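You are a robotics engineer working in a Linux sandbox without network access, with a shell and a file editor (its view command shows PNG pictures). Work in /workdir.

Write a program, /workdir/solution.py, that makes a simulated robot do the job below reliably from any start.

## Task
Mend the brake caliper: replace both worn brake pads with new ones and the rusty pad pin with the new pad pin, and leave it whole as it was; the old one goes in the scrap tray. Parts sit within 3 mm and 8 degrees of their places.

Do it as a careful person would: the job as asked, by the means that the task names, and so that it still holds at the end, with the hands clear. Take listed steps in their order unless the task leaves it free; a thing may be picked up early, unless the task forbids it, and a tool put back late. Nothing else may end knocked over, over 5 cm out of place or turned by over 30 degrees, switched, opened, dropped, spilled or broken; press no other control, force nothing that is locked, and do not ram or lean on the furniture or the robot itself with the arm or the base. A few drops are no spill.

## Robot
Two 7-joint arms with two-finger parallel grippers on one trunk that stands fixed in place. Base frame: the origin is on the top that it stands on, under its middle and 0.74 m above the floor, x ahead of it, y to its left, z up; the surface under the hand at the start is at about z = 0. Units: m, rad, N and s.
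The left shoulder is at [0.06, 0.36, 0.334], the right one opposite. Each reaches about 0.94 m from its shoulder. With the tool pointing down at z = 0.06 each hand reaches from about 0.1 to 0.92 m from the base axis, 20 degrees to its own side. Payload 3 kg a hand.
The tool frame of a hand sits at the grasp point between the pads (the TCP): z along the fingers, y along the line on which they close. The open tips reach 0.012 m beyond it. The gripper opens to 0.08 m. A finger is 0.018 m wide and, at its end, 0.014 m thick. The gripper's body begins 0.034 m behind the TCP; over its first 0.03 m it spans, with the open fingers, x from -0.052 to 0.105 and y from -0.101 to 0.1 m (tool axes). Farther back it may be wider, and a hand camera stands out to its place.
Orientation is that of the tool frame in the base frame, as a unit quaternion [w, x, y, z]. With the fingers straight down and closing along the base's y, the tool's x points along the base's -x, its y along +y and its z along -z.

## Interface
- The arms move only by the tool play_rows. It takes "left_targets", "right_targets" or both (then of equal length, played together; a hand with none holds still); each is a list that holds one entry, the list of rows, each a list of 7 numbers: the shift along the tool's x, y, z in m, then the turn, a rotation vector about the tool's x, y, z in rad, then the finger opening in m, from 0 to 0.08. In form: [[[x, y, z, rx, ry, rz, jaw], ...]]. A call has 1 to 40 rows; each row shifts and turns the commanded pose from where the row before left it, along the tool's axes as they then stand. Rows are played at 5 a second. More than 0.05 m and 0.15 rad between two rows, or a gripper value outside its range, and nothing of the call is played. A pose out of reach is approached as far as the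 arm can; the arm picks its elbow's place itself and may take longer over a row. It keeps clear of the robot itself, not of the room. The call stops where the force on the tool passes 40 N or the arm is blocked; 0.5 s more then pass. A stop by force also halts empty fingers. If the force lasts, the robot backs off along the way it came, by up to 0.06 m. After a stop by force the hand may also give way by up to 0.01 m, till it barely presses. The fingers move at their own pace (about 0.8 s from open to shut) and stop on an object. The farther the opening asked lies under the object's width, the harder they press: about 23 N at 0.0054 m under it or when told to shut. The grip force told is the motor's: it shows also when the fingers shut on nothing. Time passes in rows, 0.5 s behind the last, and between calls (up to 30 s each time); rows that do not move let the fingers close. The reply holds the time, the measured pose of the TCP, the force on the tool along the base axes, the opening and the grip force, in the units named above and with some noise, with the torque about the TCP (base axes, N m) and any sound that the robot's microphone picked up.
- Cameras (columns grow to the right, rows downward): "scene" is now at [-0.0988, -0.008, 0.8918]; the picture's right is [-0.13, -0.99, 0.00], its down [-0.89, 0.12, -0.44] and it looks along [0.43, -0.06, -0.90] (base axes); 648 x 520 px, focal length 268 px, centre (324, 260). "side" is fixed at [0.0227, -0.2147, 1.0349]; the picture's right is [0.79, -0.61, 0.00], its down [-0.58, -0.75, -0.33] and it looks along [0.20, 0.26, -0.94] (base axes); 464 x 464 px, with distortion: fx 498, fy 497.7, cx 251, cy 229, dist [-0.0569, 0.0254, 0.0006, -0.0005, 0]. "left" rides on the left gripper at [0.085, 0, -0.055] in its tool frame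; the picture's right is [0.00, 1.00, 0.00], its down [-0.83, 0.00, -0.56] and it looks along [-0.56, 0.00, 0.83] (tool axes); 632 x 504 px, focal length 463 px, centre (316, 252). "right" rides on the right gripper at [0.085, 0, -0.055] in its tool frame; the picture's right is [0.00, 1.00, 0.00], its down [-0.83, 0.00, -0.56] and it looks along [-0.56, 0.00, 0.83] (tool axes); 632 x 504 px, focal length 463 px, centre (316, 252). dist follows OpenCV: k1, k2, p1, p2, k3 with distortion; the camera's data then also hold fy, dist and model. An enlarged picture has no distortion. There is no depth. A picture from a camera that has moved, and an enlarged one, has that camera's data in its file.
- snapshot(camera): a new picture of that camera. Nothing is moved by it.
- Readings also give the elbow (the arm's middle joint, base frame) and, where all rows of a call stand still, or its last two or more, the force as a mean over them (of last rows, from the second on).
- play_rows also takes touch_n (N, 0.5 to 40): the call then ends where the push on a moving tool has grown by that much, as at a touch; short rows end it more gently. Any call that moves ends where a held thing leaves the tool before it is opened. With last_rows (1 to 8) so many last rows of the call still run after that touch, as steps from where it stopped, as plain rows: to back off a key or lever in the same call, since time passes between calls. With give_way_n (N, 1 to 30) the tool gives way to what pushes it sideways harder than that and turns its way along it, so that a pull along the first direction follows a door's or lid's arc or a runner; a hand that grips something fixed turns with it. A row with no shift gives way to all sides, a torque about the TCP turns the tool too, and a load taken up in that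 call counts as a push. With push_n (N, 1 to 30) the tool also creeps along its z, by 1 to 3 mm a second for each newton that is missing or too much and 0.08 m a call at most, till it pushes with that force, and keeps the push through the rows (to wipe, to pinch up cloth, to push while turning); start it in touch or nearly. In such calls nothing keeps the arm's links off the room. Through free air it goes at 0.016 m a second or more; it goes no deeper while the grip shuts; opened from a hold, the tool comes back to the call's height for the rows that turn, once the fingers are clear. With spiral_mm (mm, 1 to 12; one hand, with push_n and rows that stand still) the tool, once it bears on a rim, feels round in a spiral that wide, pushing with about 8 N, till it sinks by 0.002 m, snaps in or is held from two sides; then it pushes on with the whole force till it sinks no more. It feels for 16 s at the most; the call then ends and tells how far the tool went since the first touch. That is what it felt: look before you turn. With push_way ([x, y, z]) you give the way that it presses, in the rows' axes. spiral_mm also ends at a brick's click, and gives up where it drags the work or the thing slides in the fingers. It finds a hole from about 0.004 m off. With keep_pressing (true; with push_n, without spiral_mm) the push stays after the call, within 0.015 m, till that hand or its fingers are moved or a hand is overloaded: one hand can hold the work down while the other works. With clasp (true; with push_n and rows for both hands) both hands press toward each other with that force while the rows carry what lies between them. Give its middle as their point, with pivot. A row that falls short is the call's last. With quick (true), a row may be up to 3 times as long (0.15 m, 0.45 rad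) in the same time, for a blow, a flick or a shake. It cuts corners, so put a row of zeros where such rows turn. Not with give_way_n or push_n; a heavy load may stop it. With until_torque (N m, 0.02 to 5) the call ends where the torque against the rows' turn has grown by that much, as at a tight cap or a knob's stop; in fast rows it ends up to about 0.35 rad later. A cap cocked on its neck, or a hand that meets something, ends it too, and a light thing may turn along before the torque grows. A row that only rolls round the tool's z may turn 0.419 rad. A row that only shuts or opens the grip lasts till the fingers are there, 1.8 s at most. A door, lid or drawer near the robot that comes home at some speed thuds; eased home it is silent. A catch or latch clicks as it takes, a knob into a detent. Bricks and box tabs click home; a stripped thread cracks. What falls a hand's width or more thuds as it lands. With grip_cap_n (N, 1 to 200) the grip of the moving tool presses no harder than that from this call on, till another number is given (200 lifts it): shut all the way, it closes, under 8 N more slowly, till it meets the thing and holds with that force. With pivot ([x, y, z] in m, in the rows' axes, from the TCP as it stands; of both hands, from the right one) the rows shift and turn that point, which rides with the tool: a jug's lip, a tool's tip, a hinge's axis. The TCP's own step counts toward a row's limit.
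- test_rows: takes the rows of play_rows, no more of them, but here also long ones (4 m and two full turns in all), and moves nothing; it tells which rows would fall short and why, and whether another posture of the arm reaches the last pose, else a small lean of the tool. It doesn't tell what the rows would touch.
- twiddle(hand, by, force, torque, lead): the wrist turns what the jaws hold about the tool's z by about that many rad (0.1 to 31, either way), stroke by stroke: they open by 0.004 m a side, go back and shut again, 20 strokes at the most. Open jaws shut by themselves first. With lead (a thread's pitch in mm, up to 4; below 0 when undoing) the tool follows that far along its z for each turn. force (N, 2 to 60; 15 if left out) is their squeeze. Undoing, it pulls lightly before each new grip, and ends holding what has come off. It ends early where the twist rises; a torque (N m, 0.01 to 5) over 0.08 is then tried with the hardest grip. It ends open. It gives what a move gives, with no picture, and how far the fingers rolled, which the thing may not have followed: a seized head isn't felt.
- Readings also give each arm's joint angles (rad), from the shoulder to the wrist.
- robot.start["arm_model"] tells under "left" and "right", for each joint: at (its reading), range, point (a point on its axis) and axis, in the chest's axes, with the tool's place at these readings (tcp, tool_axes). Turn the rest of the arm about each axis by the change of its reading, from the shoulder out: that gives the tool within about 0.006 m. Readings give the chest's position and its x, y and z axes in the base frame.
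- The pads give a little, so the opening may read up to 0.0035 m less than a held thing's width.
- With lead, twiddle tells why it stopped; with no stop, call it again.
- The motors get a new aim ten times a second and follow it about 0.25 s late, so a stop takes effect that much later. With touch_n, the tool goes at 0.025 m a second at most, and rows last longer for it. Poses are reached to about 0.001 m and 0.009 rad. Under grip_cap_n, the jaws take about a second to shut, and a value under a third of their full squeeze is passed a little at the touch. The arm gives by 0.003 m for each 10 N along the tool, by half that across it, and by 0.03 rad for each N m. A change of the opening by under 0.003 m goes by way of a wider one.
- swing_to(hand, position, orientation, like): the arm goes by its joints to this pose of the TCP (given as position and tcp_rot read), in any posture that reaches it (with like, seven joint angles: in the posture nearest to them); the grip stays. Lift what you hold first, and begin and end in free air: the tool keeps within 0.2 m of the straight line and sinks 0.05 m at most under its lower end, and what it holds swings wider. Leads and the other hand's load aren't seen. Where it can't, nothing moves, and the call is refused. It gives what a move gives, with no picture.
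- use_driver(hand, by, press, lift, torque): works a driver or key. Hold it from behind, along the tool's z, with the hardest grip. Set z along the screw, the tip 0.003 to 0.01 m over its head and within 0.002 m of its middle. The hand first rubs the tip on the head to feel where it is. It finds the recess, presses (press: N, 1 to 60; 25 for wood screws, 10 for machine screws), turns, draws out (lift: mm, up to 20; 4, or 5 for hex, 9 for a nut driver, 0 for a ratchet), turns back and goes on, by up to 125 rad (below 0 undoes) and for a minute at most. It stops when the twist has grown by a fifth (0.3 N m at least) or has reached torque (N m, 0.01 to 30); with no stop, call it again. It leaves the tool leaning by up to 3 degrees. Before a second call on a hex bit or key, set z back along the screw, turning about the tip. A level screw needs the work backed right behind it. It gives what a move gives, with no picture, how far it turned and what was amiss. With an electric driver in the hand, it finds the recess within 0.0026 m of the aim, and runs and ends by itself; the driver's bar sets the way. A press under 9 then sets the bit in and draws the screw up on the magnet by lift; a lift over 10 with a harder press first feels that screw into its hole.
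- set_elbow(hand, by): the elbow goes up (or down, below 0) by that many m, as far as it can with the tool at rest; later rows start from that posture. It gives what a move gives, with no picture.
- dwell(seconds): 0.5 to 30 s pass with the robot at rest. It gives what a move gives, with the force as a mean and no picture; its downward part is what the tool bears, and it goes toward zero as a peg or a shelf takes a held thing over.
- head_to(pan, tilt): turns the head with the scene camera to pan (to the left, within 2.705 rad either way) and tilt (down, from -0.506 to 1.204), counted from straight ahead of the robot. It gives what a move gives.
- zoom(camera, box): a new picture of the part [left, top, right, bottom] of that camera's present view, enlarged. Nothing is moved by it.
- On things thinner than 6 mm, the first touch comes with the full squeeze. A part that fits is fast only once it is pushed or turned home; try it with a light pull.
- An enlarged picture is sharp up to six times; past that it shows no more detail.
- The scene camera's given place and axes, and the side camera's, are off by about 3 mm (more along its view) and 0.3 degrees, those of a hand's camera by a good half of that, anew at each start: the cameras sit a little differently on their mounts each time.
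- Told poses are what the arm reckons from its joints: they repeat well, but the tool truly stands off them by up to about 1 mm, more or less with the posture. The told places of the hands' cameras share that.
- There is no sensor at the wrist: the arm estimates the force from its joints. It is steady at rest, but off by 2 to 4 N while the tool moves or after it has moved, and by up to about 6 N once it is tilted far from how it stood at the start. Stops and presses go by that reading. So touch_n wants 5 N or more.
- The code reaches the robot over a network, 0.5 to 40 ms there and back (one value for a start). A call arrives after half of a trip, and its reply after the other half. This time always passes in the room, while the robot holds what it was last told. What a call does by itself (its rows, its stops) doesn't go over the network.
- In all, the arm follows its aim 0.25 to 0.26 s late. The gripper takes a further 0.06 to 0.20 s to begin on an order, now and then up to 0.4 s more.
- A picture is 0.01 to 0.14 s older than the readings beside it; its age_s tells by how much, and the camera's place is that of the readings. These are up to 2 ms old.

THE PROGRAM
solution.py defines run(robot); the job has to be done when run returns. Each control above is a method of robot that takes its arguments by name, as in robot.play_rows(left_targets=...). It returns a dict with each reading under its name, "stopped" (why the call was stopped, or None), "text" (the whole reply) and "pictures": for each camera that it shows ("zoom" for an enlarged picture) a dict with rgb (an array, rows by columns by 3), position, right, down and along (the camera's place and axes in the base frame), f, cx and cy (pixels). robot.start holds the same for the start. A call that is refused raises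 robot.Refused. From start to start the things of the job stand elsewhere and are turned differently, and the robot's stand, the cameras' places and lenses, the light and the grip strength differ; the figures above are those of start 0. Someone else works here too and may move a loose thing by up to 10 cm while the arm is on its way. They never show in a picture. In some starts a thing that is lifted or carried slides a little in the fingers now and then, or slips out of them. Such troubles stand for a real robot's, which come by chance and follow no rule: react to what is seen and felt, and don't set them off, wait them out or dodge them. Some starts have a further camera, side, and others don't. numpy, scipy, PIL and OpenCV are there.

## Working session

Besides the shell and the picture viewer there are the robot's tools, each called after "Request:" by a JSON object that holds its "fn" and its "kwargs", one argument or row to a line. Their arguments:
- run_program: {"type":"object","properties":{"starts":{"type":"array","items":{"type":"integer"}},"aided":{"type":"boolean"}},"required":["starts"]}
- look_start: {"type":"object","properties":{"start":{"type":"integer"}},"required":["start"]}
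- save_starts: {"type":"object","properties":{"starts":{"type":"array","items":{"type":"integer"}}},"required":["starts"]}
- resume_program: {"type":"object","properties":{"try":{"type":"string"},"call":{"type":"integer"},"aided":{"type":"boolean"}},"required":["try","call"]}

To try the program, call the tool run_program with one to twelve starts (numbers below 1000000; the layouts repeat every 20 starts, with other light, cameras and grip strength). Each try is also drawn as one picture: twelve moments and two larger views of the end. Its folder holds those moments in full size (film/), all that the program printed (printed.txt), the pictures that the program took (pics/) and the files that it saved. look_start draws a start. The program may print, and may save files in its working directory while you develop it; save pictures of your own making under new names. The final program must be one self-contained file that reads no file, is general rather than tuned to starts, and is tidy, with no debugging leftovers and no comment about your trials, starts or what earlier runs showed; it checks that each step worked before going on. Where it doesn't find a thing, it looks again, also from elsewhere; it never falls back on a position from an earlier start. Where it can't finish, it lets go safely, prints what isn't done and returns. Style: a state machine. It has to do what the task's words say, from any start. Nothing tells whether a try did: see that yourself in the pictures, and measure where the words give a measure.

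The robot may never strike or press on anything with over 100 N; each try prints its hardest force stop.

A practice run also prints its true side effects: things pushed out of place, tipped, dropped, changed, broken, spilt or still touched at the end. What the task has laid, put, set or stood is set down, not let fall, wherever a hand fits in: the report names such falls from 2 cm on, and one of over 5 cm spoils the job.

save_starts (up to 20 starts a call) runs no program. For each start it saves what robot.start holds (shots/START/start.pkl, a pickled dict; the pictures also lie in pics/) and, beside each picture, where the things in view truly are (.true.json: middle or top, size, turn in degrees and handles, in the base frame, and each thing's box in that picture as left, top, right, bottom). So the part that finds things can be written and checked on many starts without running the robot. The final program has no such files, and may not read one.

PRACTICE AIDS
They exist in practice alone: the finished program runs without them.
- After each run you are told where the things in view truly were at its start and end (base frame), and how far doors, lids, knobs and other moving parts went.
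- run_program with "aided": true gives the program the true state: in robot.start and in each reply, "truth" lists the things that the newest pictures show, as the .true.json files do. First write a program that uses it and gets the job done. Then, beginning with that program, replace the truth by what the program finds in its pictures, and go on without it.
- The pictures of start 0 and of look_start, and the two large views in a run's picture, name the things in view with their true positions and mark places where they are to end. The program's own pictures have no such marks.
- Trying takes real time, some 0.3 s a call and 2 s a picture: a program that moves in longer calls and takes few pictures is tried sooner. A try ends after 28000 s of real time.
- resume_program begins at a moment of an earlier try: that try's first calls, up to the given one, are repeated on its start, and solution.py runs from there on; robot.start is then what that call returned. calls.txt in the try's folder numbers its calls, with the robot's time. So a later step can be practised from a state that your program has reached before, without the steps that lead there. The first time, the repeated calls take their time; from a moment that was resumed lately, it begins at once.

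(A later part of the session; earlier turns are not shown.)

```bash
cd /workdir && cat src/10_geometry.py src/20_models.py
```

```text
"""Mend the brake caliper: scrap the rusty pin and both worn pads, then fit the new ones.

Things are found by laying their edge models over pictures of the hand cameras. The same models
tell which grip and which arm have room. The job itself is the state machine Job at the end.
Lengths are in mm and angles in degrees (joint angles in rad); a pose is a 4 x 4 matrix.
"""
import contextlib
import heapq
import itertools
from dataclasses import dataclass
from enum import Enum, auto

import cv2
import numpy as np
from numpy.linalg import inv, norm
from scipy.spatial.transform import Rotation


# ---------------------------------------------------------------------------------------- poses

def shift(x=0.0, y=0.0, z=0.0):
    pose = np.eye(4)
    pose[:3, 3] = x, y, z
    return pose


def turn(x=0.0, y=0.0, z=0.0):
    """The turn by the rotation vector (x, y, z)."""
    pose = np.eye(4)
    pose[:3, :3] = cv2.Rodrigues(np.radians([x, y, z]))[0]
    return pose


def nudge(six):
    return shift(*six[:3]) @ turn(*six[3:])


def place(pose, points):
    """The points of a frame as they lie when it has this pose (or each of these poses)."""
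    return np.asarray(points, float) @ np.swapaxes(pose[..., :3, :3], -1, -2) + pose[..., None, :3, 3]


def rolled_upright(pose):
    """The pose, rolled about its x until its z points up as far as it can."""
    return pose @ turn(x=np.degrees(np.arctan2(-pose[2, 1], pose[2, 2])))


def squared(held):
    """The pose of a pin in the tool frame, rolled until its z points back at the hand as far as it can."""
    return DOWN @ rolled_upright(DOWN @ held)


def heading(pose):
    return np.degrees(np.arctan2(pose[1, 0], pose[0, 0]))


def rotation_between(a, b):
    """The rotation vector, in a's axes, that turns a as b is turned."""
    return Rotation.from_matrix(a[:3, :3].T @ b[:3, :3]).as_rotvec(degrees=True)


def distance(a, b):
    return norm(a[:3, 3] - b[:3, 3])


def blend(a, b, share):
    return shift(*(b[:3, 3] - a[:3, 3]) * share) @ a @ turn(*rotation_between(a, b) * share)


def distinct(poses, apart, count):
    """The first few of the poses, without those that nearly repeat an earlier one."""
    kept = []
    for pose in poses:
        if all(distance(pose, other) > apart or norm(rotation_between(pose, other)) > 20 for other in kept):
            kept.append(pose)
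            if len(kept) == count:
                break
    return kept


def waypoints(start, poses, pace, most_turn):
    """Poses in small steps from a start on through the given ones."""
    stations = [start]
    for goal in poses:
        start = stations[-1]
        count = int(np.ceil(max(distance(start, goal) / pace, norm(rotation_between(start, goal)) / most_turn) - 0.001))
        stations += [blend(start, goal, (step + 1) / count) for step in range(count)]
    return stations


def tipped(a, b):
    """The rotation vector of the shortest turn from one direction to another."""
    return unit(np.cross(a, b)) * np.degrees(np.arccos(np.clip(unit(a) @ unit(b), -1, 1)))


def slant(tool):
    """How far the fingers of a tool pose point away from straight down."""
    return np.degrees(np.arccos(np.clip(-tool[..., 2, 2], -1, 1)))


def unit(vectors):
    return vectors / np.maximum(norm(vectors, axis=-1, keepdims=True), 1e-12)


def wrapped(angle):
    return (angle + 180) % 360 - 180


UP = np.array([0.0, 0.0, 1.0])
DOWN = turn(x=180)


# --------------------------------------------------------------------------------------- shapes

class Solid:
    """A convex body through rings of corners. A hollow solid shows its edges but is no body;
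    a rough one is a body, but its edges are not looked for."""

    def __init__(self, rings, rough=False, hollow=False):
        self.rough, self.hollow = rough, hollow
        self.rings = rings = np.array(rings, float)
        count = rings.shape[1]
        following = np.roll(rings, -1, axis=1)
        walls = unit(np.cross(following[1:] - rings[:-1], following[:-1] - rings[1:]))
        lids = np.repeat(unit(np.cross(rings, following).sum(1))[:, None], count, axis=1)
        normals = np.concatenate([lids[:1], walls, lids[-1:]])
        anchors = np.concatenate([rings[:1], rings])
        normals *= np.sign(((anchors - rings.mean((0, 1))) * normals).sum(-1, keepdims=True))
        planes = np.concatenate([normals, -(normals * anchors).sum(-1, keepdims=True)], axis=-1)
        self.planes = planes.reshape(-1, 4)[count - 1:1 - count]
        # An edge is its two ends and the normals of the two faces that meet there.
        around = np.stack([rings, following, normals[:-1], normals[1:]], 2)
        along = np.stack([rings[:-1], rings[1:], normals[1:-1], np.roll(normals[1:-1], 1, 1)], 2)
        self.edges = np.concatenate([around, along]).reshape(-1, 4, 3)


def prism(outline, x0, x1, **kind):
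    return Solid([[(x, y, z) for y, z in outline] for x in (x0, x1)], **kind)


def block(x0, x1, y0, y1, z0, z1, **kind):
    return prism([(y0, z0), (y1, z0), (y1, z1), (y0, z1)], x0, x1, **kind)


def circle(radius, count):
    angles = np.arange(count) * 2 * np.pi / count
    return radius * np.c_[np.cos(angles), np.sin(angles)]


def shaft(profile, z=0.0, count=24, **kind):
    """A round body along x; the profile lists (x, radius)."""
    return Solid([[(x, a, z + b) for a, b in circle(r, count)] for x, r in profile], **kind)


def column(foot, top, radius, taper=0.0):
    ends = ((*foot, radius), (*top, radius - taper))
    return Solid([[(x + a, y + b, z) for a, b in circle(r, 12)] for x, y, z, r in ends], rough=True)


def shell(half_x, half_y, radius, z0, z1):
    """A hollow box with round upright edges."""
    arcs = circle(radius, 32)[1::2]
    outline = arcs + np.sign(arcs) * ((half_x, half_y) - arcs.max(0))
    return Solid([[(x, y, z) for x, y in outline] for z in (z0, z1)], hollow=True)


def mirrored(half):
    return list(half) + [(-a, b) for a, b in reversed(half)]


def points_along(edges, step):
    """Points about a step apart on the edges, and the number of the edge of each."""
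    lengths = norm(edges[:, 1] - edges[:, 0], axis=1)
    ends = np.cumsum(lengths)
    stations = np.arange(step / 2, lengths.sum(), step)
    index = np.searchsorted(ends, stations)
    share = ((ends[index] - stations) / lengths[index])[:, None]
    return edges[index, 0] * share + edges[index, 1] * (1 - share), index


class Model:
    """The shape of a thing: a union of solids."""

    def __init__(self, *solids):
        self.bodies = [solid for solid in solids if not solid.hollow]
        self.planes = np.concatenate([body.planes for body in self.bodies])
        self.firsts = np.cumsum([0] + [len(body.planes) for body in self.bodies[:-1]])
        self.corners = np.concatenate([body.rings.reshape(-1, 3) for body in self.bodies])
        shown = [solid for solid in solids if not solid.rough] or solids
        self.edges = np.concatenate([solid.edges for solid in shown])
        self.owners = np.concatenate([
            np.full(len(solid.edges), -1 if solid.hollow else self.bodies.index(solid)) for solid in shown])
        self.skin, _ = points_along(self.edges, 5)
        self.cores = [body.rings.mean((0, 1)) for body in self.bodies]
        self.middle = (self.edges[:, 0].min(0) + self.edges[:, 0].max(0)) / 2
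        self.radius = norm(self.edges[:, 0] - self.middle, axis=1).max()

    def covers(self, points, eye, swell):
        """For each point and each body, swollen so much: is it in the way to the eye?"""
        height = points @ self.planes[:, :3].T + self.planes[:, 3] - swell
        climb = unit(eye - points) @ self.planes[:, :3].T
        crossing = -height / np.where(np.abs(climb) < 1e-9, 1e-9, climb)
        enters = np.maximum.reduceat(np.where(climb <= -1e-9, crossing, 0), self.firsts, axis=1)
        leaves = np.minimum.reduceat(np.where(climb > -1e-9, crossing, np.inf), self.firsts, axis=1)
        return (leaves > enters) & (enters < norm(eye - points, axis=1, keepdims=True))

    def outline(self, eye, step):
        """Points on the edges that show from the eye, and the edges' directions there."""
        sight = eye - self.edges[:, 0]
        facing = (sight[:, None] * self.edges[:, 2:]).sum(-1) > 0
        sharp = (self.edges[:, 2] * self.edges[:, 3]).sum(-1) < 0.85
        showing = (facing[:, 0] != facing[:, 1]) | (sharp & facing[:, 0])
        points, index = points_along(self.edges[showing], step)
        edges, owners = self.edges[showing][index], self.owners[showing][index, None]
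        covered = self.covers(points, eye, np.where(owners < 0, -0.05, 0.1))
        free = ~(covered & (owners != np.arange(len(self.bodies)))).any(1)
        return points[free], unit(edges[free, 1] - edges[free, 0])

    def gaps(self, points, limit):
        """About how far each point is from the shape, up to the limit; below zero inside."""
        gaps = np.full(len(points), float(limit))
        near = np.flatnonzero(within(points, self.corners, limit))
        for body in self.bodies:
            index = near[within(points[near], body.rings.reshape(-1, 3), limit)]
            heights = points[index] @ body.planes[:, :3].T + body.planes[:, 3]
            gaps[index] = np.minimum(gaps[index], heights.max(1))
        return gaps

    def resting(self, pose, level):
        """The pose, raised or lowered until the shape just touches that level."""
        return shift(z=level - place(pose, self.corners)[:, 2].min()) @ pose


def within(points, corners, margin):
    return ((points > corners.min(0) - margin) & (points < corners.max(0) + margin)).all(1)


def skin(x0, x1, y0, y1, z0, z1, step):
    """Points all over the faces of a box."""
    low, high = np.array([x0, y0, z0]), np.array([x1, y1, z1])
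    axes = [np.linspace(a, b, int(np.ceil((b - a) / step)) + 1) for a, b in zip(low, high)]
    points = np.array(list(itertools.product(*axes)))
    return points[((points == low) | (points == high)).any(1)]


# ------------------------------------------------------------------------ the things of the job

SIDES = (1, -1)

# A pad: the origin is in its hole, z runs up the tab, and the lining lies toward -x.
PAD_FOOT = 45.5
PAD_HINGE = (0.0, 0.0, 8.0)     # where the fingers hold the tab by its edges
TAB_WIDTH = 22.0
PAD_WIDTH = 60.0
PAD = Model(
    prism(mirrored([(7, 18), (11, 14), (11, -12)]), -2, 2),
    prism(mirrored([(22, -10.8), (30, -17.8), (30, -42.5), (27, -PAD_FOOT)]), -2, 2),
    block(-6.9, -2, -25.9, 25.9, -42.4, -19.1),
    prism(circle(3.5, 16) - (0, 0.5), -2, 2, hollow=True))

# A pin: the origin is under its head, which lies toward +x.
PIN_LENGTH = 47.3
HEAD_WIDTH = 12.0
PIN_SLOPE = 4.5                 # as it lies on level ground
PIN = Model(
    shaft([(0, 5.55), (1, 6.03), (15.2, 6.03), (16.15, 5.1)]),
    shaft([(-PIN_LENGTH, 1.05), (3.5 - PIN_LENGTH, 2.55), (0, 2.55)]),
    shaft([(-5.9, 2.8), (-3.4, 2.8)]))

# The caliper: the origin is on the pin's axis over the disc, and the pin's head lies toward +x.
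BORE_HEIGHT = 181.4
CALIPER = Model(
    *(solid for s in SIDES for solid in (
        prism(mirrored([(38.1, -11.6), (46, -19), (46, -38), (33.6, -52.3)]), s * 12.3, s * 29.7),
        prism(mirrored([(4, 7), (8, 3), (8, -13)]), s * 13.4, s * 22),
        block(-12.3, 12.3, s * 30.9, s * 43.8, -24, -12.1),
        shaft([(s * 28, 17), (s * 36, 17), (s * 39, 14)], z=-32))),
    shaft([(-2, 77.4), (2, 77.4)], z=-94.7, count=48, rough=True),
    shaft([(2, 14), (12, 10)], z=-94.7, count=8, rough=True),
    column((-21, 28, -12), (-21, 28, -2), 4.2),
    column((-21, 28, -2), (-21, 28, 7), 3),
    block(-29, -10, -18, 18, -174, -51, rough=True),
    block(-55, 55, -60, 60, -BORE_HEIGHT, 8 - BORE_HEIGHT, rough=True),
    *(column((44 * a, 49 * b, -174), (44 * a, 49 * b, -170), 5) for a in SIDES for b in SIDES))
PAD_SEATS = (shift(x=9.5), turn(z=180) @ shift(x=9.5))
PIN_SEAT = shift(x=22)

# The wooden holder of the new parts, the tray, the leaflet and the wire rack have their origins on the table.
HOLDER = Model(
    block(-49.9, 49.9, -64.9, 64.9, 0, 11.6),
    *(block(x + s * 5, x + s * 9.9, -5, 55, 11, 23.8) for x in (-25, 25) for s in SIDES),
    *(block(x - 2, x + 2, -47, -29, 11, 24) for x in (-22, 8)),
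    *(block(x - 2, x + 2, s * 3.3 - 38, s * 9 - 38, 24, 26.9) for x in (-22, 8) for s in SIDES),
    block(20, 24, -47, -29, 11, 20.4))
PAD_SLOTS = (shift(-22.5, 25, 12 + PAD_FOOT), shift(27.5, 25, 12 + PAD_FOOT))
PIN_CRADLE = shift(17.2, -38, 26.5)

TRAY_FLOOR, TRAY_RIM = 4.0, 30.0
TRAY = Model(
    block(-63, 63, -78, 78, 0, TRAY_FLOOR, rough=True),
    *(block(s * 66, s * 67.2, -78, 78, 0, TRAY_RIM - 1, rough=True) for s in SIDES),
    *(block(-63, 63, s * 81, s * 82.2, 0, TRAY_RIM - 1, rough=True) for s in SIDES),
    shell(70, 85, 11, 3, TRAY_RIM),
    shell(67.5, 82.5, 8.5, TRAY_RIM - 0.1, TRAY_RIM))

LEAFLET = Model(
    prism([(0, 2), (150, 262), (153, 260), (3, 0)], -210, 210),
    prism([(6, 0), (145, 240), (193, 0)], -190, 190, rough=True))

RACK_FOOT = Model(block(-204, 10, -12.5, 12.5, 0, 4))
RACK = Model(
    *RACK_FOOT.bodies,
    block(-6, 6, -6, 6, 4, 350),
    block(-8, 8, 7, 400, 0, 350, rough=True),
    block(-8, 8, -8, 400, 351, 410, rough=True),
    block(-135, 0, 50, 400, 310, 350, rough=True))

# The robot's post, the feet of its arms and the far end of its work space, in the base frame.
TRUNK = Model(
    block(680, 900, -900, 900, 0, 900, rough=True),
    column((0, 0, 0), (0, 0, 95), 50),
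    block(-105, 68, -29, 29, 85, 112, rough=True),
    column((0, 0, 110), (-120, 0, 850), 19),
    *(column((42, s * 360, 0), (60, s * 360, 140), 92, taper=32) for s in SIDES))

# A parked arm, with the origin under its shoulder.
PARKED_ARM = Model(
    prism(mirrored([(60, 520), (132, 380), (132, 290), (58, 140)]), -58, 58),
    column((0, 0, 334), (70, 0, 600), 66),
    block(0, 540, -120, 120, 560, 1050))

# A hand, in its tool frame.
FINGER_TIP = 11.7
FINGER_OUTLINE = mirrored(
    [(4.45 + a, FINGER_TIP - 4.3 + b) for b, a in circle(4.3, 16)[:5]] + [(8.75, FINGER_TIP - 17.5)])
CAMERA_MOUNT = shift(85, 0, -55) @ turn(y=-34.25) @ turn(z=90)
HAND_SKIN = np.concatenate([
    skin(-22, 22, -102, 102, -108, -34, 11),
    skin(-32, 32, -45, 45, -108, -45, 13),
    skin(-52, -29, -17, 17, -86, -42, 12),
    skin(70, 108, -17, 17, -85, -46, 12),
    skin(30, 70, -6, 6, -100, -72, 14),
    skin(-45, 45, -45, 45, -165, -108, 18),
    skin(-35, 35, -98, 98, -160, -112, 18)])
ARM_RADIUS = 55.0
HAND_BONES = [(0, 0, -195), (0, 0, -245)]


def fingers(gap):
    """The model of a hand's two fingers at an opening."""
    def layer(s, y0, y1):
        return Solid([[(x, s * (gap / 2 + y), z) for x, z in FINGER_OUTLINE] for y in (y0, y1)])

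    def stem(s):
        outline = [(8.3, -6), (15, -6), (25, -23), (25, -35), (17, -35), (17, -22)]
        return prism([(s * (gap / 2 + y), z) for y, z in outline[:5]], -9.5, 9.5, rough=True)

    return Model(*(solid for s in SIDES for solid in (layer(s, 0.25, 9.8), layer(s, 9.95, 14.7), stem(s))))


def finger_skin(gap):
    """Points on the two fingers, the same number at any opening."""
    one = np.concatenate([
        [(x, y, z) for x, z in FINGER_OUTLINE + [(0, FINGER_TIP), (-8.75, 1), (8.75, 1)] for y in (0, 5, 10, 14.7)],
        [(x, y, z) for x in (-9.5, 0, 9.5) for y, z in ((18, -11), (21.5, -17), (25, -23), (25, -30))]])
    return np.concatenate([(one + (0, gap / 2, 0)) * (1, s, 1) for s in SIDES])


@dataclass(eq=False)
class Thing:
    name: str
    model: Model
    pose: np.ndarray = None     # where it was last seen

    @property
    def middle(self):
        return place(self.pose, [self.model.middle])[0]

    def covers(self, points, eye):
        """Which of the points it hides from the eye."""
        back = inv(self.pose)
        return self.model.covers(place(back, points), place(back, [eye])[0], 0).any(1)

    def gaps(self, points, limit):
        return self.model.gaps(place(inv(self.pose), points), limit)


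@dataclass(eq=False)
class Part(Thing):
    source: Thing = None        # what it sits in at first,
    berth: np.ndarray = None    # and its pose in that
    seats: tuple = ()           # the poses in the caliper where it may end; none for scrap
    setbacks: int = 0


@dataclass(eq=False)
class Grip:
    pose: np.ndarray            # of the tool, in the part's frame
    width: float
    cost: float
    proper: bool = False        # the part can be fitted from this grip
    square: "Grip" = None       # for a skewed grip: the one into which the fingers may turn the part

    @property
    def hinges(self):
        """Whether a pad can be turned up and down in this grip."""
        return self.proper and self.width == TAB_WIDTH


def pad_grips():
    """By the edges of the tab; for a pad that lies awkwardly also by other edges or by its faces."""
    for flip in (turn(), turn(z=180)):
        for pitch, depth in itertools.product(range(-150, 151, 15), (5.2, 3.7, 2.5)):
            pose = shift(z=3.8 + depth) @ turn(y=pitch) @ shift(x=-2) @ flip @ DOWN @ shift(z=depth - FINGER_TIP)
            hidden = place(inv(pose), [PAD.middle])[0, 0] < -12
            yield Grip(pose, TAB_WIDTH, (5.2 - depth) / 2 + 2 * hidden, True)
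        reach = flip @ DOWN @ shift(z=4 - FINGER_TIP)
        for angle in range(-180, 180, 15):
            for x in (0, -3):
                yield Grip(shift(x, 0, -30) @ turn(y=angle) @ reach, PAD_WIDTH, 4 - x / 2)
            for x, y, z, width in ((-2, 0, -13.7, 63.5), (-2, -21, -28.2, 34.7), (-2, 21, -28.2, 34.7),
                                   (-6, -15, -30.7, 23.3), (-6, 15, -30.7, 23.3)):
                yield Grip(shift(x, y, z) @ turn(x=90) @ turn(y=angle) @ reach @ shift(z=-0.8), width, 5)
            for y, z in ((-20, -30), (20, -30), (0, -36)):
                yield Grip(shift(-2.5, y, z) @ turn(x=angle) @ turn(z=90) @ reach, 9, 5)
            yield Grip(shift(z=12) @ turn(x=angle) @ turn(z=90) @ reach, 4, 4, abs(angle) <= 30)


def pin_grips():
    """Across the head, with the shank before the camera; else turned round, across the shank or end to end."""
    spots = ((10, HEAD_WIDTH, 4.2, 0), (12, HEAD_WIDTH, 2.5, 2), (-12, 5, 3, 4), (-35, 5, 2, 5))
    for flip, roll in itertools.product((180, 0), range(-45, 46, 15)):
        for pitch, (x, width, depth, cost) in itertools.product(range(-90, 91, 15), spots):
            pose = shift(x) @ turn(x=roll) @ turn(y=pitch) @ turn(z=flip) @ DOWN @ shift(z=depth - FINGER_TIP)
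            yield Grip(pose, width, cost + (flip == 0), x > 0 and flip == 180)
        for pitch in (0, PIN_SLOPE):
            pose = shift(-15.6) @ turn(y=pitch) @ turn(x=roll) @ turn(z=flip + 90) @ DOWN @ shift(z=4 - FINGER_TIP)
            yield Grip(pose, 63.4, 4)


def skewed(grip, part, angle):
    """The grip with the hand turned about the upright through its fingertips; None if the part does not fit in."""
    tip = place(grip.pose, [(0, 0, FINGER_TIP - 4)])[0]
    pose = shift(*tip) @ turn(*part.pose[2, :3] * angle) @ shift(*-tip) @ grip.pose
    x, y, z = place(inv(pose), part.model.skin).T
    width = max(grip.width, 2 * np.abs(y[(np.abs(x) < 10) & (z < FINGER_TIP + 1)]).max(initial=0))
    return Grip(pose, width, grip.cost + 2 + abs(angle) / 10, square=grip) if width < 75 else None


GRIPS = {PAD: list(pad_grips()), PIN: list(pin_grips())}
```

```bash
cd /workdir && cat src/30_vision.py
```

```text
# --------------------------------------------------------------------------------------- seeing

class Picture:
    """A picture of a hand camera, with that camera's pose and the things that ride in front of it."""

    def __init__(self, shot, pose, foreground=()):
        self.rgb, self.focal, self.pose, self.foreground = shot["rgb"], shot["f"], pose, foreground
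        self.centre = np.array([shot["cx"], shot["cy"]]) - 0.5
        self.size = np.array(self.rgb.shape[1::-1])
        self.tones = cv2.GaussianBlur(16 * np.sqrt(self.rgb.astype(np.float32) + 8), (0, 0), 0.8)

    def pixels(self, points):
        seen = place(inv(self.pose), points)
        return seen[:, :2] / np.maximum(seen[:, 2:], 1.0) * self.focal + self.centre

    def shows(self, points, hiders=()):
        """Which points lie in the picture, with none of the hiders in front of them."""
        pixels = self.pixels(points)
        shown = ((pixels > 4) & (pixels < self.size - 5)).all(1)
        for hider in (*self.foreground, *hiders):
            shown[shown] = ~hider.covers(points[shown], self.pose[:3, 3])
        return shown

    def colours(self, points):
        """The mean colours around points that the picture shows."""
        return np.array([self.rgb[row - 2:row + 3, column - 2:column + 3].mean((0, 1)) + 1
                         for column, row in self.pixels(points).round().astype(int)])

    def edges_across(self, pixels, along, reach):
        """The clearest edges within reach across lines: their offsets in pixels and their weights."""
        across = along[:, ::-1] * (1, -1)
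        steps = np.arange(-reach - 2, reach + 3)

        def strip(aside):
            grid = pixels[:, None] + across[:, None] * steps[:, None] + along[:, None] * aside
            return cv2.remap(self.tones, grid.astype(np.float32), None, cv2.INTER_LINEAR,
                             borderMode=cv2.BORDER_REPLICATE)

        strips = [strip(aside) for aside in (-3, -1, 1, 3)]
        mean = sum(strips) / 4
        contrast = norm(mean[:, 2:] - mean[:, :-2], axis=2) / 2
        askew = norm(strips[3] + strips[2] - strips[1] - strips[0], axis=2)[:, 2:-2] / 8
        before, here, after = contrast[:, :-2], contrast[:, 1:-1], contrast[:, 2:]
        strength = np.where((here >= before) & (here > after), here - 1.5 * askew, 0)
        offsets = steps[2:-2] + np.clip(0.5 * (before - after) / np.minimum(before - 2 * here + after, -1e-6), -1, 1)
        best = np.argsort(-strength, axis=1)[:, :6]
        strength = np.maximum(np.take_along_axis(strength, best, 1) - 0.7, 0)
        return np.take_along_axis(offsets, best, 1), strength / (strength + 2)


def edge_evidence(model, pose, picture, doubt, hiders):
    """For points on the model's outline: how they move across it with a nudge of the pose,
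    and the offsets (mm) and weights of the picture's edges near them. Also the share that is in view."""
    eye = (inv(pose) @ picture.pose)[:3, 3]
    points, directions = model.outline(eye, model.radius / 30)
    shown = picture.shows(place(pose, points), hiders)
    if shown.sum() < 20:
        return None, 0.0
    points, directions = points[shown], directions[shown]
    pixels = picture.pixels(place(pose, points))
    along = unit(picture.pixels(place(pose, points + 0.1 * directions)) - pixels)
    scale = picture.focal / norm(eye - model.middle)
    moved = np.stack([picture.pixels(place(pose @ nudge(six), points)) - pixels for six in 0.01 * np.eye(6)], 1)
    slopes = (moved * (along[:, None, ::-1] * (1, -1))).sum(-1) / (0.01 * scale)
    reach = np.percentile(norm(slopes * doubt, axis=1), 90) * 1.2 + 1
    offsets, weights = picture.edges_across(pixels, along, max(4, int(reach * scale)))
    return (slopes, offsets / scale, weights, np.full(len(points), max(0.25, 0.8 / scale))), shown.mean()


def best_nudge(evidence, starts, stiffness, drift):
    """Pulls the outline onto the edges from each start; gives the best nudge and how well it fits."""
    slopes, offsets, weights, grain = evidence
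    products = (slopes[:, :, None] * slopes[:, None, :]).reshape(-1, 36)
    nudges = starts
    for blur in (6, 4, 3, 2, 1.5, 1, 1, 1):
        misses = (offsets - (nudges @ slopes.T)[..., None]).astype(np.float32)
        votes = weights / np.square(1 + np.square(misses / (1.5 * blur * grain[:, None]).astype(np.float32)))
        chosen = votes.argmax(-1)[..., None]
        votes, misses = (np.take_along_axis(values, chosen, -1)[..., 0] for values in (votes, misses))
        scores = votes.mean(1)
        pulls = votes * 2000 / len(slopes)
        matrices = (pulls @ products).reshape(-1, 6, 6) + np.diag(stiffness)
        forces = (pulls * misses) @ slopes - (nudges + drift) * stiffness
        nudges = nudges + np.linalg.solve(matrices, forces[..., None])[..., 0]
        nudges = nudges[np.argsort(-scores)[:max(4, 2 * len(nudges) // 3)]]
    return nudges[0], scores.max()


@dataclass
class Sighting:
    pose: np.ndarray
    match: float = 0.0          # how well the outline in view lies on edges
    in_view: float = 0.0        # the share of the outline that is in view
    extent: int = 0             # the number of its points in view

    @property
    def merit(self):
        """Of two sightings in the same picture, the one that explains more edges is the better."""
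        return (self.weight - 0.25) * self.extent

    @property
    def weight(self):
        return self.match * 1.15 * self.in_view / (self.in_view + 0.15)


def fit(model, pose, picture, doubt, hiders=()):
    """Lays the model over the picture, near a pose that may be off by the doubt (a nudge)."""
    doubt = np.array(doubt, float)
    chance = np.random.default_rng(0)
    drift = np.zeros(6)
    for share, count in ((1.0, 80), (0.25, 12), (0.05, 1)):
        evidence, in_view = edge_evidence(model, pose, picture, doubt * share, hiders)
        if not evidence:
            return Sighting(pose)
        starts = chance.uniform(-1, 1, (count, 6)) * doubt * share
        starts[0] = 0
        step, match = best_nudge(evidence, starts, 4 / doubt ** 2, drift)
        pose, drift = pose @ nudge(step), drift + step
    return Sighting(pose, match, in_view, len(evidence[0]))


class EdgeMap:
    """The edges of a picture, laid on a level square of the room and sorted by their direction."""
    DIRECTIONS = 12

    def __init__(self, picture, middle, radius, cell):
        self.eye, self.middle, self.radius, self.cell = picture.pose[:3, 3], np.array(middle, float), radius, cell
        self.count = int(2 * radius / cell)
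        axis = np.arange(self.count) * cell - radius
        spots = np.stack(np.meshgrid(axis, axis, [0.0]), -1).reshape(-1, 3) + self.middle
        pixels = picture.pixels(spots).reshape(self.count, self.count, 2).astype(np.float32)
        blur = 0.5 * cell * picture.focal / norm(self.eye - self.middle)
        tones = cv2.remap(cv2.GaussianBlur(picture.tones, (0, 0), blur), pixels, None, cv2.INTER_LINEAR,
                          borderMode=cv2.BORDER_REPLICATE)
        dx, dy = cv2.Sobel(tones, -1, 1, 0), cv2.Sobel(tones, -1, 0, 1)
        edges = cv2.Canny(dx.astype(np.int16), dy.astype(np.int16), 14, 28, L2gradient=True) > 0
        edges &= picture.shows(spots).reshape(edges.shape)
        angles = 0.5 * np.arctan2((2 * dx * dy).sum(-1), (dx * dx - dy * dy).sum(-1)) + np.pi / 2
        layers = []
        for angle in np.arange(self.DIRECTIONS) * np.pi / self.DIRECTIONS:
            alike = edges & (np.abs(np.sin(angles - angle)) < 0.3)
            layers.append(np.exp(-np.square(np.minimum(
                cv2.distanceTransform((~alike).astype(np.uint8), cv2.DIST_L2, 3), 20) / 2)))
        clutter = cv2.GaussianBlur(np.mean(layers, axis=0), (0, 0), 5)
        self.layers = np.array(layers) - 0.7 * clutter

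    def scores(self, model, pose, offsets):
        """How well the outline lies on edges, with the pose shifted by each pair of offsets in y and x."""
        points, directions = model.outline(place(inv(pose), [self.eye])[0], model.radius / 6)
        points, directions = place(pose, points) - self.eye, directions @ pose[:3, :3].T
        runs = directions[:, :2] - points[:, :2] * directions[:, 2:] / points[:, 2:]
        layer = np.round(np.arctan2(runs[:, 1], runs[:, 0]) * self.DIRECTIONS / np.pi).astype(int) % self.DIRECTIONS
        stretch = (self.middle[2] - self.eye[2]) / points[:, 2, None, None]
        spots = (points[:, :2, None] + offsets) * stretch + (self.eye - self.middle)[:2, None]
        cells = np.clip(np.round((spots + self.radius) / self.cell).astype(int), 0, self.count - 1)
        rows = (layer[:, None] * self.count + cells[:, 1]) * self.count
        return self.layers.take(rows[:, :, None] + cells[:, 0, None, :]).sum(0) / (len(points) + 8)

    def likely_poses(self, model, attitudes, count):
        """The poses that fit best anywhere on the map, of attitudes that stand at the origin."""
        offsets = np.arange(model.radius / 2 - self.radius, self.radius - model.radius / 2, 2 * self.cell)
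        found = []
        for attitude in attitudes:
            pose = shift(*(self.middle - place(attitude, [model.middle])[0])[:2]) @ attitude
            scores = self.scores(model, pose, offsets)
            rows, columns = np.nonzero((scores == cv2.dilate(scores, np.ones((7, 7)))) & (scores > 0.15))
            found += [(scores[r, c], offsets[c], offsets[r], pose) for r, c in zip(rows, columns)]
        found.sort(key=lambda entry: -entry[0])
        return distinct((shift(x, y) @ pose for _, x, y, pose in found), 6 * self.cell, count)
```

```bash
cd /workdir && cat src/40_arm.py
```

```text
# --------------------------------------------------------------------------------------- moving

class Trouble(Exception):
    """A step did not go as planned."""


class Slipped(Trouble):
    """The part has left the fingers."""


class Blocked(Trouble):
    """The arm or the part has run into something."""


class OutOfReach(Trouble):
    """A move ended at the limit of the arm."""


class NoRoom(Trouble):
    """No arm has the room or the reach for a step."""


TRAVEL_HEIGHT = 300.0
FAST, STEADY, GENTLE, SLOW, CREEPING = 45.0, 20.0, 5.0, 2.5, 1.0    # mm in a row
ROW_TURN = 8.0
ROWS_IN_A_CALL = 40
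FULL_GRIP = 200.0       # N
READY_ANGLES = np.array([0.0, -0.3, 0.0, 1.45, 0.0, 1.99, 0.0])
PARKED_ANGLES = np.array([-1.92, 0.25, 0.0, 0.55, 0.0, 2.34, 0.0])
NO_STEP = (0.0, 0.0, 0.0)


def backed(tool, length=np.inf, sidestep=NO_STEP):
    """The tool pose, taken back by a length: first along the sidestep, then up to the travel height."""
    aside = min(length, norm(sidestep))
    tool = shift(*unit(sidestep) * aside) @ tool
    return shift(z=np.clip(TRAVEL_HEIGHT - tool[2, 3], 0, length - aside)) @ tool


class Linkage:
    """The joints and links of an arm, to foresee how it will stand."""

    def __init__(self, model, chest, outward):
        self.zero, self.limits, self.outward = np.array(model["at"]), np.transpose(model["range"]), outward
        self.points, self.axes = 1000 * np.add(model["point"], chest), unit(np.array(model["axis"]))
        self.tool = shift(*1000 * np.add(model["tcp"], chest))
        self.tool[:3, :3] = np.transpose(model["tool_axes"])
        self.twists = np.zeros((7, 4, 4))
        self.twists[:, :3, :3] = np.cross(np.eye(3), self.axes[:, None])
        self.twists[:, :3, 3] = np.cross(self.points, self.axes)

    def stance(self, angles):
        """At these joint angles: the pose of the tool, and the points and axes of the joints."""
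        change = (angles - self.zero)[:, None, None]
        joints = np.eye(4) + np.sin(change) * self.twists + (1 - np.cos(change)) * self.twists @ self.twists
        links = np.array(list(itertools.accumulate(joints, np.matmul)))
        axes = (links[:, :3, :3] @ self.axes[..., None])[..., 0]
        return links[-1] @ self.tool, place(links, self.points[:, None])[:, 0], axes

    def step(self, angles, goal):
        """The nearest joint angles that bring the tool to a goal close by; None if there are none."""
        free = np.ones(7)
        for _ in range(6):
            tool, points, axes = self.stance(angles)
            miss = np.append(goal[:3, 3] - tool[:3, 3], 300 * cv2.Rodrigues(goal[:3, :3] @ tool[:3, :3].T)[0])
            if norm(miss) < 2:
                return angles
            slopes = np.hstack([np.cross(axes, tool[:3, 3] - points), 300 * axes]).T * free
            wanted = angles + slopes.T @ np.linalg.solve(slopes @ slopes.T + 100 * np.eye(6), miss)
            angles = np.clip(wanted, *self.limits)
            free *= angles == wanted
        return None

    def follow(self, angles, poses):
        """The joint angles, step by step, on the way through the poses; None if one is out of reach."""
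        history = []
        for station in waypoints(poses[0], poses[1:], 60, 20):
            angles = self.step(angles, station)
            if angles is None:
                return None
            history.append(angles)
        return np.array(history)

    def bones(self, angles):
        """The middles of balls, as thick as the arm, that cover it from the upper arm to the hand."""
        tool, points, axes = self.stance(angles)
        elbow, wrist = points[3], points[4]
        back = unit(axes[4] * (axes[4] @ (elbow - wrist)))
        inward = unit(np.cross(tool[:3, 2], tool[:3, 3] - wrist)) * self.outward
        forearm = ((0, 0), (0, 80), (60, 65), (120, 60), (180, 45), (230, 0), (300, 0))
        return [points[2], elbow + 60 * axes[3], elbow - 60 * axes[3],
                *(wrist + a * back + b * inward for a, b in forearm), *place(tool, HAND_BONES)]


class Arm:
    """One arm, its hand and its camera."""
    UPPER_ARM, FOREARM, WRIST_OFFSET, HAND_LENGTH = 327.0, 393.0, 88.0, 210.0

    def __init__(self, robot, side):
        self.robot, self.side, self.readings = robot, side, robot.start
        self.outward = 1 if side == "left" else -1
        self.shoulder = np.array([60.0, 360.0 * self.outward, 334.0])
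        self.linkage = Linkage(robot.start["arm_model"][side], robot.start["chest position"], self.outward)
        self.ready = self.linkage.stance(READY_ANGLES)[0]
        self.neighbour = Thing("the other arm", PARKED_ARM, shift(*self.shoulder[:2] * (1, -1))
                               @ turn(z=np.degrees(PARKED_ANGLES[0]) * self.outward))
        self.parked = False
        self.mount = CAMERA_MOUNT
        self.aim = self.tool        # rows are counted from the pose that was last asked for
        self.exit = None            # where it has to pass before it may rise
        self.opening = min(self.gap, 80.0)
        self.load = None            # the part in the fingers, with its pose in the tool frame

    @property
    def tool(self):
        pose = shift(*np.multiply(self.readings[self.side + "_position"], 1000))
        pose[:3, :3] = Rotation.from_quat(np.roll(self.readings[self.side + "_tcp_rot"], -1)).as_matrix()
        return pose

    @property
    def gap(self):
        return 1000 * self.readings[self.side + "_finger_gap"]

    @property
    def angles(self):
        return np.array(self.readings[self.side + "_joint angles"])

    def posture(self, tool):
        """For a tool pose, with the elbow up: the way from shoulder to wrist, and the last joint's angle."""
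        along = tool[:3, 2]
        elbow = self.shoulder
        for _ in range(3):
            toward = elbow - tool[:3, 3]
            aside = unit(toward - (toward @ along) * along)
            wrist = tool[:3, 3] - self.HAND_LENGTH * along + self.WRIST_OFFSET * aside
            span, line = norm(wrist - self.shoulder), unit(wrist - self.shoulder)
            ahead = (span ** 2 + self.UPPER_ARM ** 2 - self.FOREARM ** 2) / (2 * span)
            rise = np.sqrt(max(self.UPPER_ARM ** 2 - ahead ** 2, 0))
            elbow = self.shoulder + ahead * line + rise * unit(UP - line[2] * line)
        roll = np.degrees(np.arctan2(aside @ tool[:3, 1], aside @ tool[:3, 0])) + 45 * self.outward
        return wrist - self.shoulder, wrapped(roll)

    def route(self, start, goal, height):
        """Poses that lead up to at least that height, round the shoulder and on to the goal."""
        first, last = (np.log(complex(*(pose[:2, 3] - self.shoulder[:2]))) for pose in (start, goal))
        spin = np.degrees((last - first).imag) + self.posture(goal)[1] - self.posture(start)[1]
        poses = []
        for share, level in zip(np.linspace(0, 1, 7), np.linspace(start[2, 3], goal[2, 3], 7)):
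            spot = np.exp(first + (last - first) * share)
            poses.append(turn(z=spin * share) @ blend(start, turn(z=-spin) @ goal, share))
            ceiling = np.interp(abs(spot), (580, 760), (560, TRAVEL_HEIGHT))
            poses[-1][:3, 3] = *self.shoulder[:2] + (spot.real, spot.imag), max(level, min(height, ceiling))
        return poses + [goal]

    def rows(self, stations):
        return [[*((inv(a) @ b)[:3, 3] / 1000).tolist(), *np.radians(rotation_between(a, b)).tolist(),
                 self.opening / 1000] for a, b in zip(stations, stations[1:] or stations)]

    def reaches(self, poses):
        for coarseness in (1, 1.5, 2, 3, 8):
            rows = self.rows(waypoints(self.aim, poses, 50 * coarseness, 20 * coarseness))
            if len(rows) <= ROWS_IN_A_CALL:
                break
        try:
            reply = self.robot.test_rows(**{self.side + "_targets": [rows]})
        except self.robot.Refused:
            return False
        return "fall short" not in reply["text"]

    def play(self, stations, **options):
        """Plays the rows from station to station. Tells why they were stopped, if they were."""
        rows = self.rows(stations)
        for first in range(0, len(rows), ROWS_IN_A_CALL):
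            self.readings = self.robot.play_rows(
                **{self.side + "_targets": [rows[first:first + ROWS_IN_A_CALL]]}, **options)
            stopped, self.aim = self.readings["stopped"] or "", self.tool
            if self.load and (self.gap < 1 or "left the tool" in stopped):
                self.load = None
                raise Slipped("it slipped out of the fingers")
            if stopped:
                return stopped
            if "out of reach" in self.readings["text"]:
                raise OutOfReach(f"the {self.side} arm came to its limit")
        self.aim = stations[-1]
        return ""

    def move(self, *poses, pace=STEADY, **options):
        """Goes through the poses, and back if it is blocked. Tells whether a touch that was asked for ended the move."""
        stations = waypoints(self.aim, poses, pace, ROW_TURN)
        stopped = self.play(stations, **options)
        reached = np.argmin([distance(station, self.aim) + norm(rotation_between(station, self.aim))
                             for station in stations])
        if "left the tool" in stopped:
            return self.move(*stations[reached:], pace=pace, **options)
        if stopped and "as much as was asked" not in stopped:
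            self.play(waypoints(self.aim, stations[:reached][::-1], pace, ROW_TURN))
            raise Blocked(f"the {self.side} arm was stopped: {stopped}")
        return bool(stopped)

    def feel(self, *poses, pace=SLOW, force=12.0):
        """Goes slowly, and only until something is touched. Tells whether that happened."""
        return self.move(*poses, pace=pace, touch_n=force)

    def withdraw(self):
        """Rises to the travel height; where the arm comes to a limit, by small steps aside."""
        if self.exit is not None and self.exit[2, 3] > self.aim[2, 3] + 1:
            self.move(self.exit, pace=GENTLE)
        self.exit = None
        for _ in range(6):
            try:
                if self.aim[2, 3] < TRAVEL_HEIGHT - 5:
                    self.move(backed(self.aim))
                return
            except OutOfReach:
                span, _ = self.posture(self.aim)
                self.feel(shift(*unit(span * (1, 1, 0)) * np.copysign(15, 450 - norm(span))) @ self.aim)
        raise Trouble(f"the {self.side} hand cannot rise")

    def swing(self, angles):
        """Goes up to the ready pose, and from there by the joints to these angles."""
        if not self.parked:
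            self.withdraw()
            with contextlib.suppress(OutOfReach):
                self.move(*self.route(self.aim, self.ready, 480), pace=FAST)
        pose = self.linkage.stance(angles)[0]
        try:
            self.readings = self.robot.swing_to(
                hand=self.side, like=angles.tolist(), position=(pose[:3, 3] / 1000).tolist(),
                orientation=np.roll(Rotation.from_matrix(pose[:3, :3]).as_quat(), 1).tolist())
        except self.robot.Refused as refusal:
            raise Trouble(f"the {self.side} arm cannot swing: {refusal}") from refusal
        self.aim, self.parked = self.tool, angles is PARKED_ANGLES

    def park(self):
        if not self.parked:
            self.swing(PARKED_ANGLES)

    def outsets(self):
        """Where a move may begin, as tool pose, joint angles and cost: here or, if empty, in the ready posture."""
        here, ready = (self.aim, self.angles, 0.0), (self.ready, READY_ANGLES, 1.0)
        return [ready] if self.parked else [here] if self.load else [here, ready]

    def open(self, opening):
        self.opening, self.load = opening, None
        self.move(grip_cap_n=FULL_GRIP)

    def squeeze(self, force=FULL_GRIP):
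        self.opening = 0.0
        self.move(grip_cap_n=force)

    def settle(self):
        """Comes to rest in free air, and counts further rows from where the tool then is."""
        self.move()
        self.aim = self.tool

    def picture(self, middle=None, radius=None, past_load=True):
        """A picture of the whole view, or an enlarged one of a ball in it."""
        pose = self.tool @ self.mount
        foreground = [Thing("the fingers", fingers(self.gap), self.tool)]
        if self.load and past_load:
            foreground.append(Thing(self.load.name, self.load.model, self.tool @ self.load.pose))
        lens = self.robot.start["pictures"][self.side]
        size = np.array(lens["rgb"].shape[1::-1])
        if middle is not None:
            seen = place(inv(pose), [middle])[0]
            scale = lens["f"] / max(seen[2], 1.0)
            half = size * max(radius * scale / size.min(), 0.1)
            if half[0] < size[0] / 2:
                centre = np.clip(seen[:2] * scale + (lens["cx"], lens["cy"]), half, size - half)
                box = np.round([*centre - half, *centre + half]).tolist()
                return Picture(self.robot.zoom(camera=self.side, box=box)["pictures"]["zoom"], pose, foreground)
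        return Picture(self.robot.snapshot(camera=self.side)["pictures"][self.side], pose, foreground)

    def calibrate(self):
        """Finds from the sight of the fingers where the camera sits on the hand."""
        for opening in (60.0, 75.0, 40.0):
            self.open(opening)
            self.settle()
            picture = self.picture()
            picture.foreground = ()
            sighting = fit(fingers(self.gap), self.tool, [picture], (7, 5, 7, 0.1, 0.1, 0.1))
            if sighting.match > 0.35:
                self.mount = inv(sighting.pose) @ self.tool @ self.mount
                return
        raise Trouble(f"the {self.side} camera does not show its fingers")
```

```bash
cd /workdir && cat src/50_bench.py
```

```text
# ------------------------------------------------------------------------------------ the bench

LEAST_MATCH = {CALIPER: 0.3, HOLDER: 0.38, TRAY: 0.42, LEAFLET: 0.5, RACK: 0.42, PAD: 0.33, PIN: 0.35}
SURE_MATCH = {PAD: 0.42, PIN: 0.47}     # for a part that might be anywhere
RUST_HUE = 0.78                         # green over red is less than this on rust, more on new metal
STANDING_DOUBT = (5, 5, 2, 0.15, 0.15, 3)
SEATED_DOUBT = (3, 3, 2, 3, 5, 3)
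LOOSE_DOUBT = (8, 8, 8, 10, 10, 10)
GUESS_DOUBT = (3, 3, 3, 12, 12, 12)
HELD_DOUBTS = {PAD: ((2, 1, 2, 1, 5, 2), (5, 1.5, 5, 3, 14, 4), (10, 3, 10, 6, 28, 8)),
               PIN: ((2, 1, 2, 0.1, 0.3, 1), (5, 1, 4, 0.1, 10, 3), (10, 2, 8, 0.1, 25, 5))}
FLOORS = {CALIPER: 8.0, HOLDER: 11.6, TRAY: TRAY_FLOOR}


def attitudes(model, flat):
    """The ways in which a fallen part may be turned: lying flat, or else leaning on something."""
    if model is PIN:
        leans = [turn(y=angle) for angle in ((-PIN_SLOPE,) if flat else (-55, -30, 30, 55))]
    else:
        tilts = [(0, 0)] if flat else [*circle(30, 6), *circle(60, 8), *circle(85, 4)]
        leans = [turn(*tilt) @ turn(y=90 * side) for tilt in tilts for side in SIDES]
    return [turn(z=yaw) @ lean for lean in leans for yaw in range(0, 360, 6 if flat else 12)]


class Bench:
    """The things of the job, and where they were last seen."""

    def __init__(self):
        self.caliper = caliper = Thing("the caliper", CALIPER)
        self.holder = holder = Thing("the holder of the new parts", HOLDER)
        self.tray = Thing("the scrap tray", TRAY)
        self.obstacles = [Thing("the leaflet", LEAFLET), Thing("the wire rack", RACK)]
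        self.fixtures = [caliper, holder, self.tray]
        self.parts = [      # in the order of the work
            Part("the rusty pin", PIN, None, caliper, PIN_SEAT),
            Part("the first worn pad", PAD, None, caliper, PAD_SEATS[0]),
            Part("the second worn pad", PAD, None, caliper, PAD_SEATS[1]),
            Part("the first new pad", PAD, None, holder, PAD_SLOTS[1], PAD_SEATS),
            Part("the second new pad", PAD, None, holder, PAD_SLOTS[0], PAD_SEATS),
            Part("the new pin", PIN, None, holder, PIN_CRADLE, (PIN_SEAT,))]
        self.things = [Thing("the robot", TRUNK, np.eye(4)), *self.obstacles, *self.fixtures, *self.parts]

    def others(self, *apart):
        return [thing for thing in self.things if thing.pose is not None and thing not in apart]

    def bearer(self, part):
        """The fixture in or over which the part is."""
        for fixture in self.fixtures:
            if part.pose is not None and fixture.pose is not None:
                middle = place(inv(fixture.pose), [part.middle])
                if within(middle[:, :2], fixture.model.corners[:, :2], 0)[0]:
                    return fixture
        return None

    def riders(self, thing):
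        return [part for part in self.parts if self.bearer(part) is thing]

    def depth_in_bore(self, pin_pose):
        """How far the tip of a pin is inside the caliper's bore; zero for a pin elsewhere."""
        head, tip = place(inv(self.caliper.pose @ PIN_SEAT) @ pin_pose, [(0, 0, 0), (-PIN_LENGTH, 0, 0)])
        return max(2 - tip[0], 0) if norm(tip[1:]) < 5 and head[0] > max(-4, tip[0] + 40) else 0.0

    def sits_in(self, part, seat):
        offset = inv(self.caliper.pose @ seat) @ part.pose
        play = (1.2, 2.5, 2.5) if part.model is PIN else (3.5, 2.5, 2.8)
        return offset[0, 0] > 0.98 and (np.abs(offset[:3, 3]) < play).all()

    def free_seats(self, pad):
        return [seat for seat in pad.seats
                if not any(other.model is PAD and self.sits_in(other, seat) for other in self.others(pad))]

    def is_done(self, part):
        if part.pose is None:
            return False
        if part.seats:
            return any(self.sits_in(part, seat) for seat in part.seats)
        return self.bearer(part) is self.tray and part.middle[2] < TRAY_RIM - 2

    def note(self, thing, pose):
        """Takes a new pose for the thing; what rides on it goes along."""
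        if thing in self.fixtures:
            pose = shift(*pose[:3, 3]) @ turn(z=heading(pose))
        if thing.pose is not None:
            if thing in (self.caliper, self.tray) and norm(rotation_between(thing.pose, pose)) > 90:
                pose = pose @ turn(z=180)
            for part in self.riders(thing):
                part.pose = pose @ inv(thing.pose) @ part.pose
        thing.pose = rolled_upright(pose) if thing.model is PIN else pose

    def sighting(self, thing, pose, picture, doubt):
        return fit(thing.model, pose, picture, doubt, self.others(thing))

    def confirm(self, thing, picture, doubt):
        """Looks for the thing near its noted pose, and notes it anew if it is there."""
        sighting = self.sighting(thing, thing.pose, picture, doubt)
        if sighting.weight < LEAST_MATCH[thing.model] or sighting.in_view < 0.3:
            return False
        self.note(thing, sighting.pose)
        return True

    def hunt_fixture(self, thing, arm, spot, radius):
        """Looks for a standing thing within a radius of a spot, and notes it if it is there."""
        model, sought = thing.model, RACK_FOOT if thing.model is RACK else thing.model
        standing = model.resting(np.eye(4), 0)
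        middle = np.array([*spot[:2], place(standing, [sought.middle])[0, 2]])
        cell = sought.radius / 45
        picture = arm.picture(middle, radius + model.radius)
        guesses = EdgeMap(picture, middle, radius + model.radius, cell).likely_poses(
            sought, [standing @ turn(z=angle) for angle in range(0, 360, 5)], max(8, radius // 14))
        hiders = self.others(thing, *self.riders(thing))
        best = max((fit(model, guess, picture, (3 * cell, 3 * cell, 1, 0.3, 0.3, 4), hiders) for guess in guesses),
                   key=lambda sighting: sighting.merit, default=None)
        if best is None:
            return False
        if picture.focal < 2 * norm(picture.pose[:3, 3] - middle):
            picture = arm.picture(place(best.pose, [model.middle])[0], 1.2 * model.radius)
            best = fit(model, best.pose, picture, STANDING_DOUBT, hiders)
        if best.weight < LEAST_MATCH[model] or best.in_view < 0.5:
            return False
        self.note(thing, best.pose)
        return True

    def nests(self, part):
        """The poses in which the caliper or the holder would hold the part."""
        if part.model is PIN:
            return [self.holder.pose @ PIN_CRADLE, *(self.caliper.pose @ PIN_SEAT @ shift(x) for x in range(0, 45, 4))]
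        return [fixture.pose @ berth @ about for about in (np.eye(4), shift(-5) @ turn(z=180))
                for fixture, berths in ((self.caliper, PAD_SEATS), (self.holder, PAD_SLOTS)) for berth in berths]

    def settled(self, part, pose, way, play):
        """The pose, slid along a way within some play until the part rests on something; None if it cannot."""
        poses = np.array([shift(*unit(way) * length) @ pose for length in sorted(np.arange(-play, play, 0.5), key=abs)])
        gaps = self.room(place(poses, part.model.skin), 3, part)
        possible = (np.abs(gaps) < 2.5) & (self.room(place(poses, part.model.cores), 3, part) > 0)
        misfits = np.where(possible, np.abs(gaps) + 0.05 * np.arange(len(poses)), np.inf)
        return poses[misfits.argmin()] if possible.any() else None

    def could_be(self, part, sighting, picture, play):
        """Whether a sighting shows enough, has the part's colour, and is in a pose in which it can lie."""
        model, pose = part.model, sighting.pose
        marks = place(pose, (model.bodies[0].rings.reshape(-1, 3) + model.cores[0]) / 2)
        marks = marks[picture.shows(marks, self.others(part))]
        if len(marks):
            red, green, _ = picture.colours(marks).T
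            if (np.median(green / red) < RUST_HUE) == bool(part.seats):
                return False
        sight = picture.pose[:3, 3] - place(pose, [model.middle])[0]
        return sighting.in_view > 0.35 and self.settled(part, pose, sight, play) is not None

    def examine(self, part, arm, pose):
        """The sighting of a part near a pose, in an enlarged picture; None if it is not there."""
        picture = arm.picture(place(pose, [part.model.middle])[0], part.model.radius + 12)
        poses = [pose] if part.model is PIN else [pose, pose @ turn(z=180)]
        sightings = [self.sighting(part, each, picture, doubt) for each in poses for doubt in (GUESS_DOUBT, LOOSE_DOUBT)]
        return max((each for each in sightings
                    if each.weight > SURE_MATCH[part.model] and self.could_be(part, each, picture, 8)),
                   key=lambda each: each.merit, default=None)

    def hunt_part(self, part, arm, spot, flat):
        """Sightings of a part around a spot, the best first."""
        model, picture = part.model, arm.picture(spot, 230)
        guesses = self.nests(part)
        for middle, radius in ((spot + 8 * UP, 230), (self.caliper.pose[:3, 3], 80)):
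            poses = [model.resting(attitude, middle[2]) for attitude in attitudes(model, flat)]
            guesses += EdgeMap(picture, middle + 6 * UP, radius, 0.9).likely_poses(model, poses, radius // 6)
        sightings = [self.sighting(part, guess, picture, GUESS_DOUBT) for guess in guesses]
        likely = (each.pose for each in sorted(sightings, key=lambda each: -each.merit)
                  if self.could_be(part, each, picture, 20))
        sightings = [self.examine(part, arm, pose) for pose in distinct(likely, 4, 5)]
        return sorted(filter(None, sightings), key=lambda each: -each.merit)

    def hidden_share(self, points, eye):
        return np.mean(np.any([thing.covers(points, eye) for thing in self.others()], axis=0))

    def grounded(self, part):
        """The pose of a part that lies about on the table or a floor, set right down on that."""
        bearer = self.bearer(part)
        resting = part.model.resting(part.pose, FLOORS[bearer.model] if bearer else 0)
        return resting if distance(resting, part.pose) < 2.5 else part.pose

    def room(self, points, limit, *apart):
        """For each set of points: its least gap to the table and the things, up to the limit."""
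        flat = np.reshape(points, (-1, 3))
        gaps = np.min([flat[:, 2], *(thing.gaps(flat, limit) for thing in self.others(*apart))], axis=0)
        return gaps.reshape(np.shape(points)[:-1]).min(-1)

    def bare_spots(self, overview):
        """Spots on the table where the overview shows nothing but the mat, and where no thing has come since."""
        grid = np.array([(x, y, 0.0) for x in range(180, 451, 30) for y in range(-330, 331, 30)])

        def tints(points):
            colours = overview.colours(points)
            return colours / colours.sum(-1, keepdims=True)

        mat = np.median(tints(grid[overview.shows(grid)]), axis=0)
        patch = np.array([(x, y, 0.0) for radius in (12, 28, 44) for x, y in circle(radius, 16)])
        return [spot for spot in grid
                if overview.shows(spot + patch).all() and norm(tints(spot + patch) - mat, axis=1).max() < 0.04
                and self.room(spot + 1.3 * patch + 8 * UP, 8) > 7]
```

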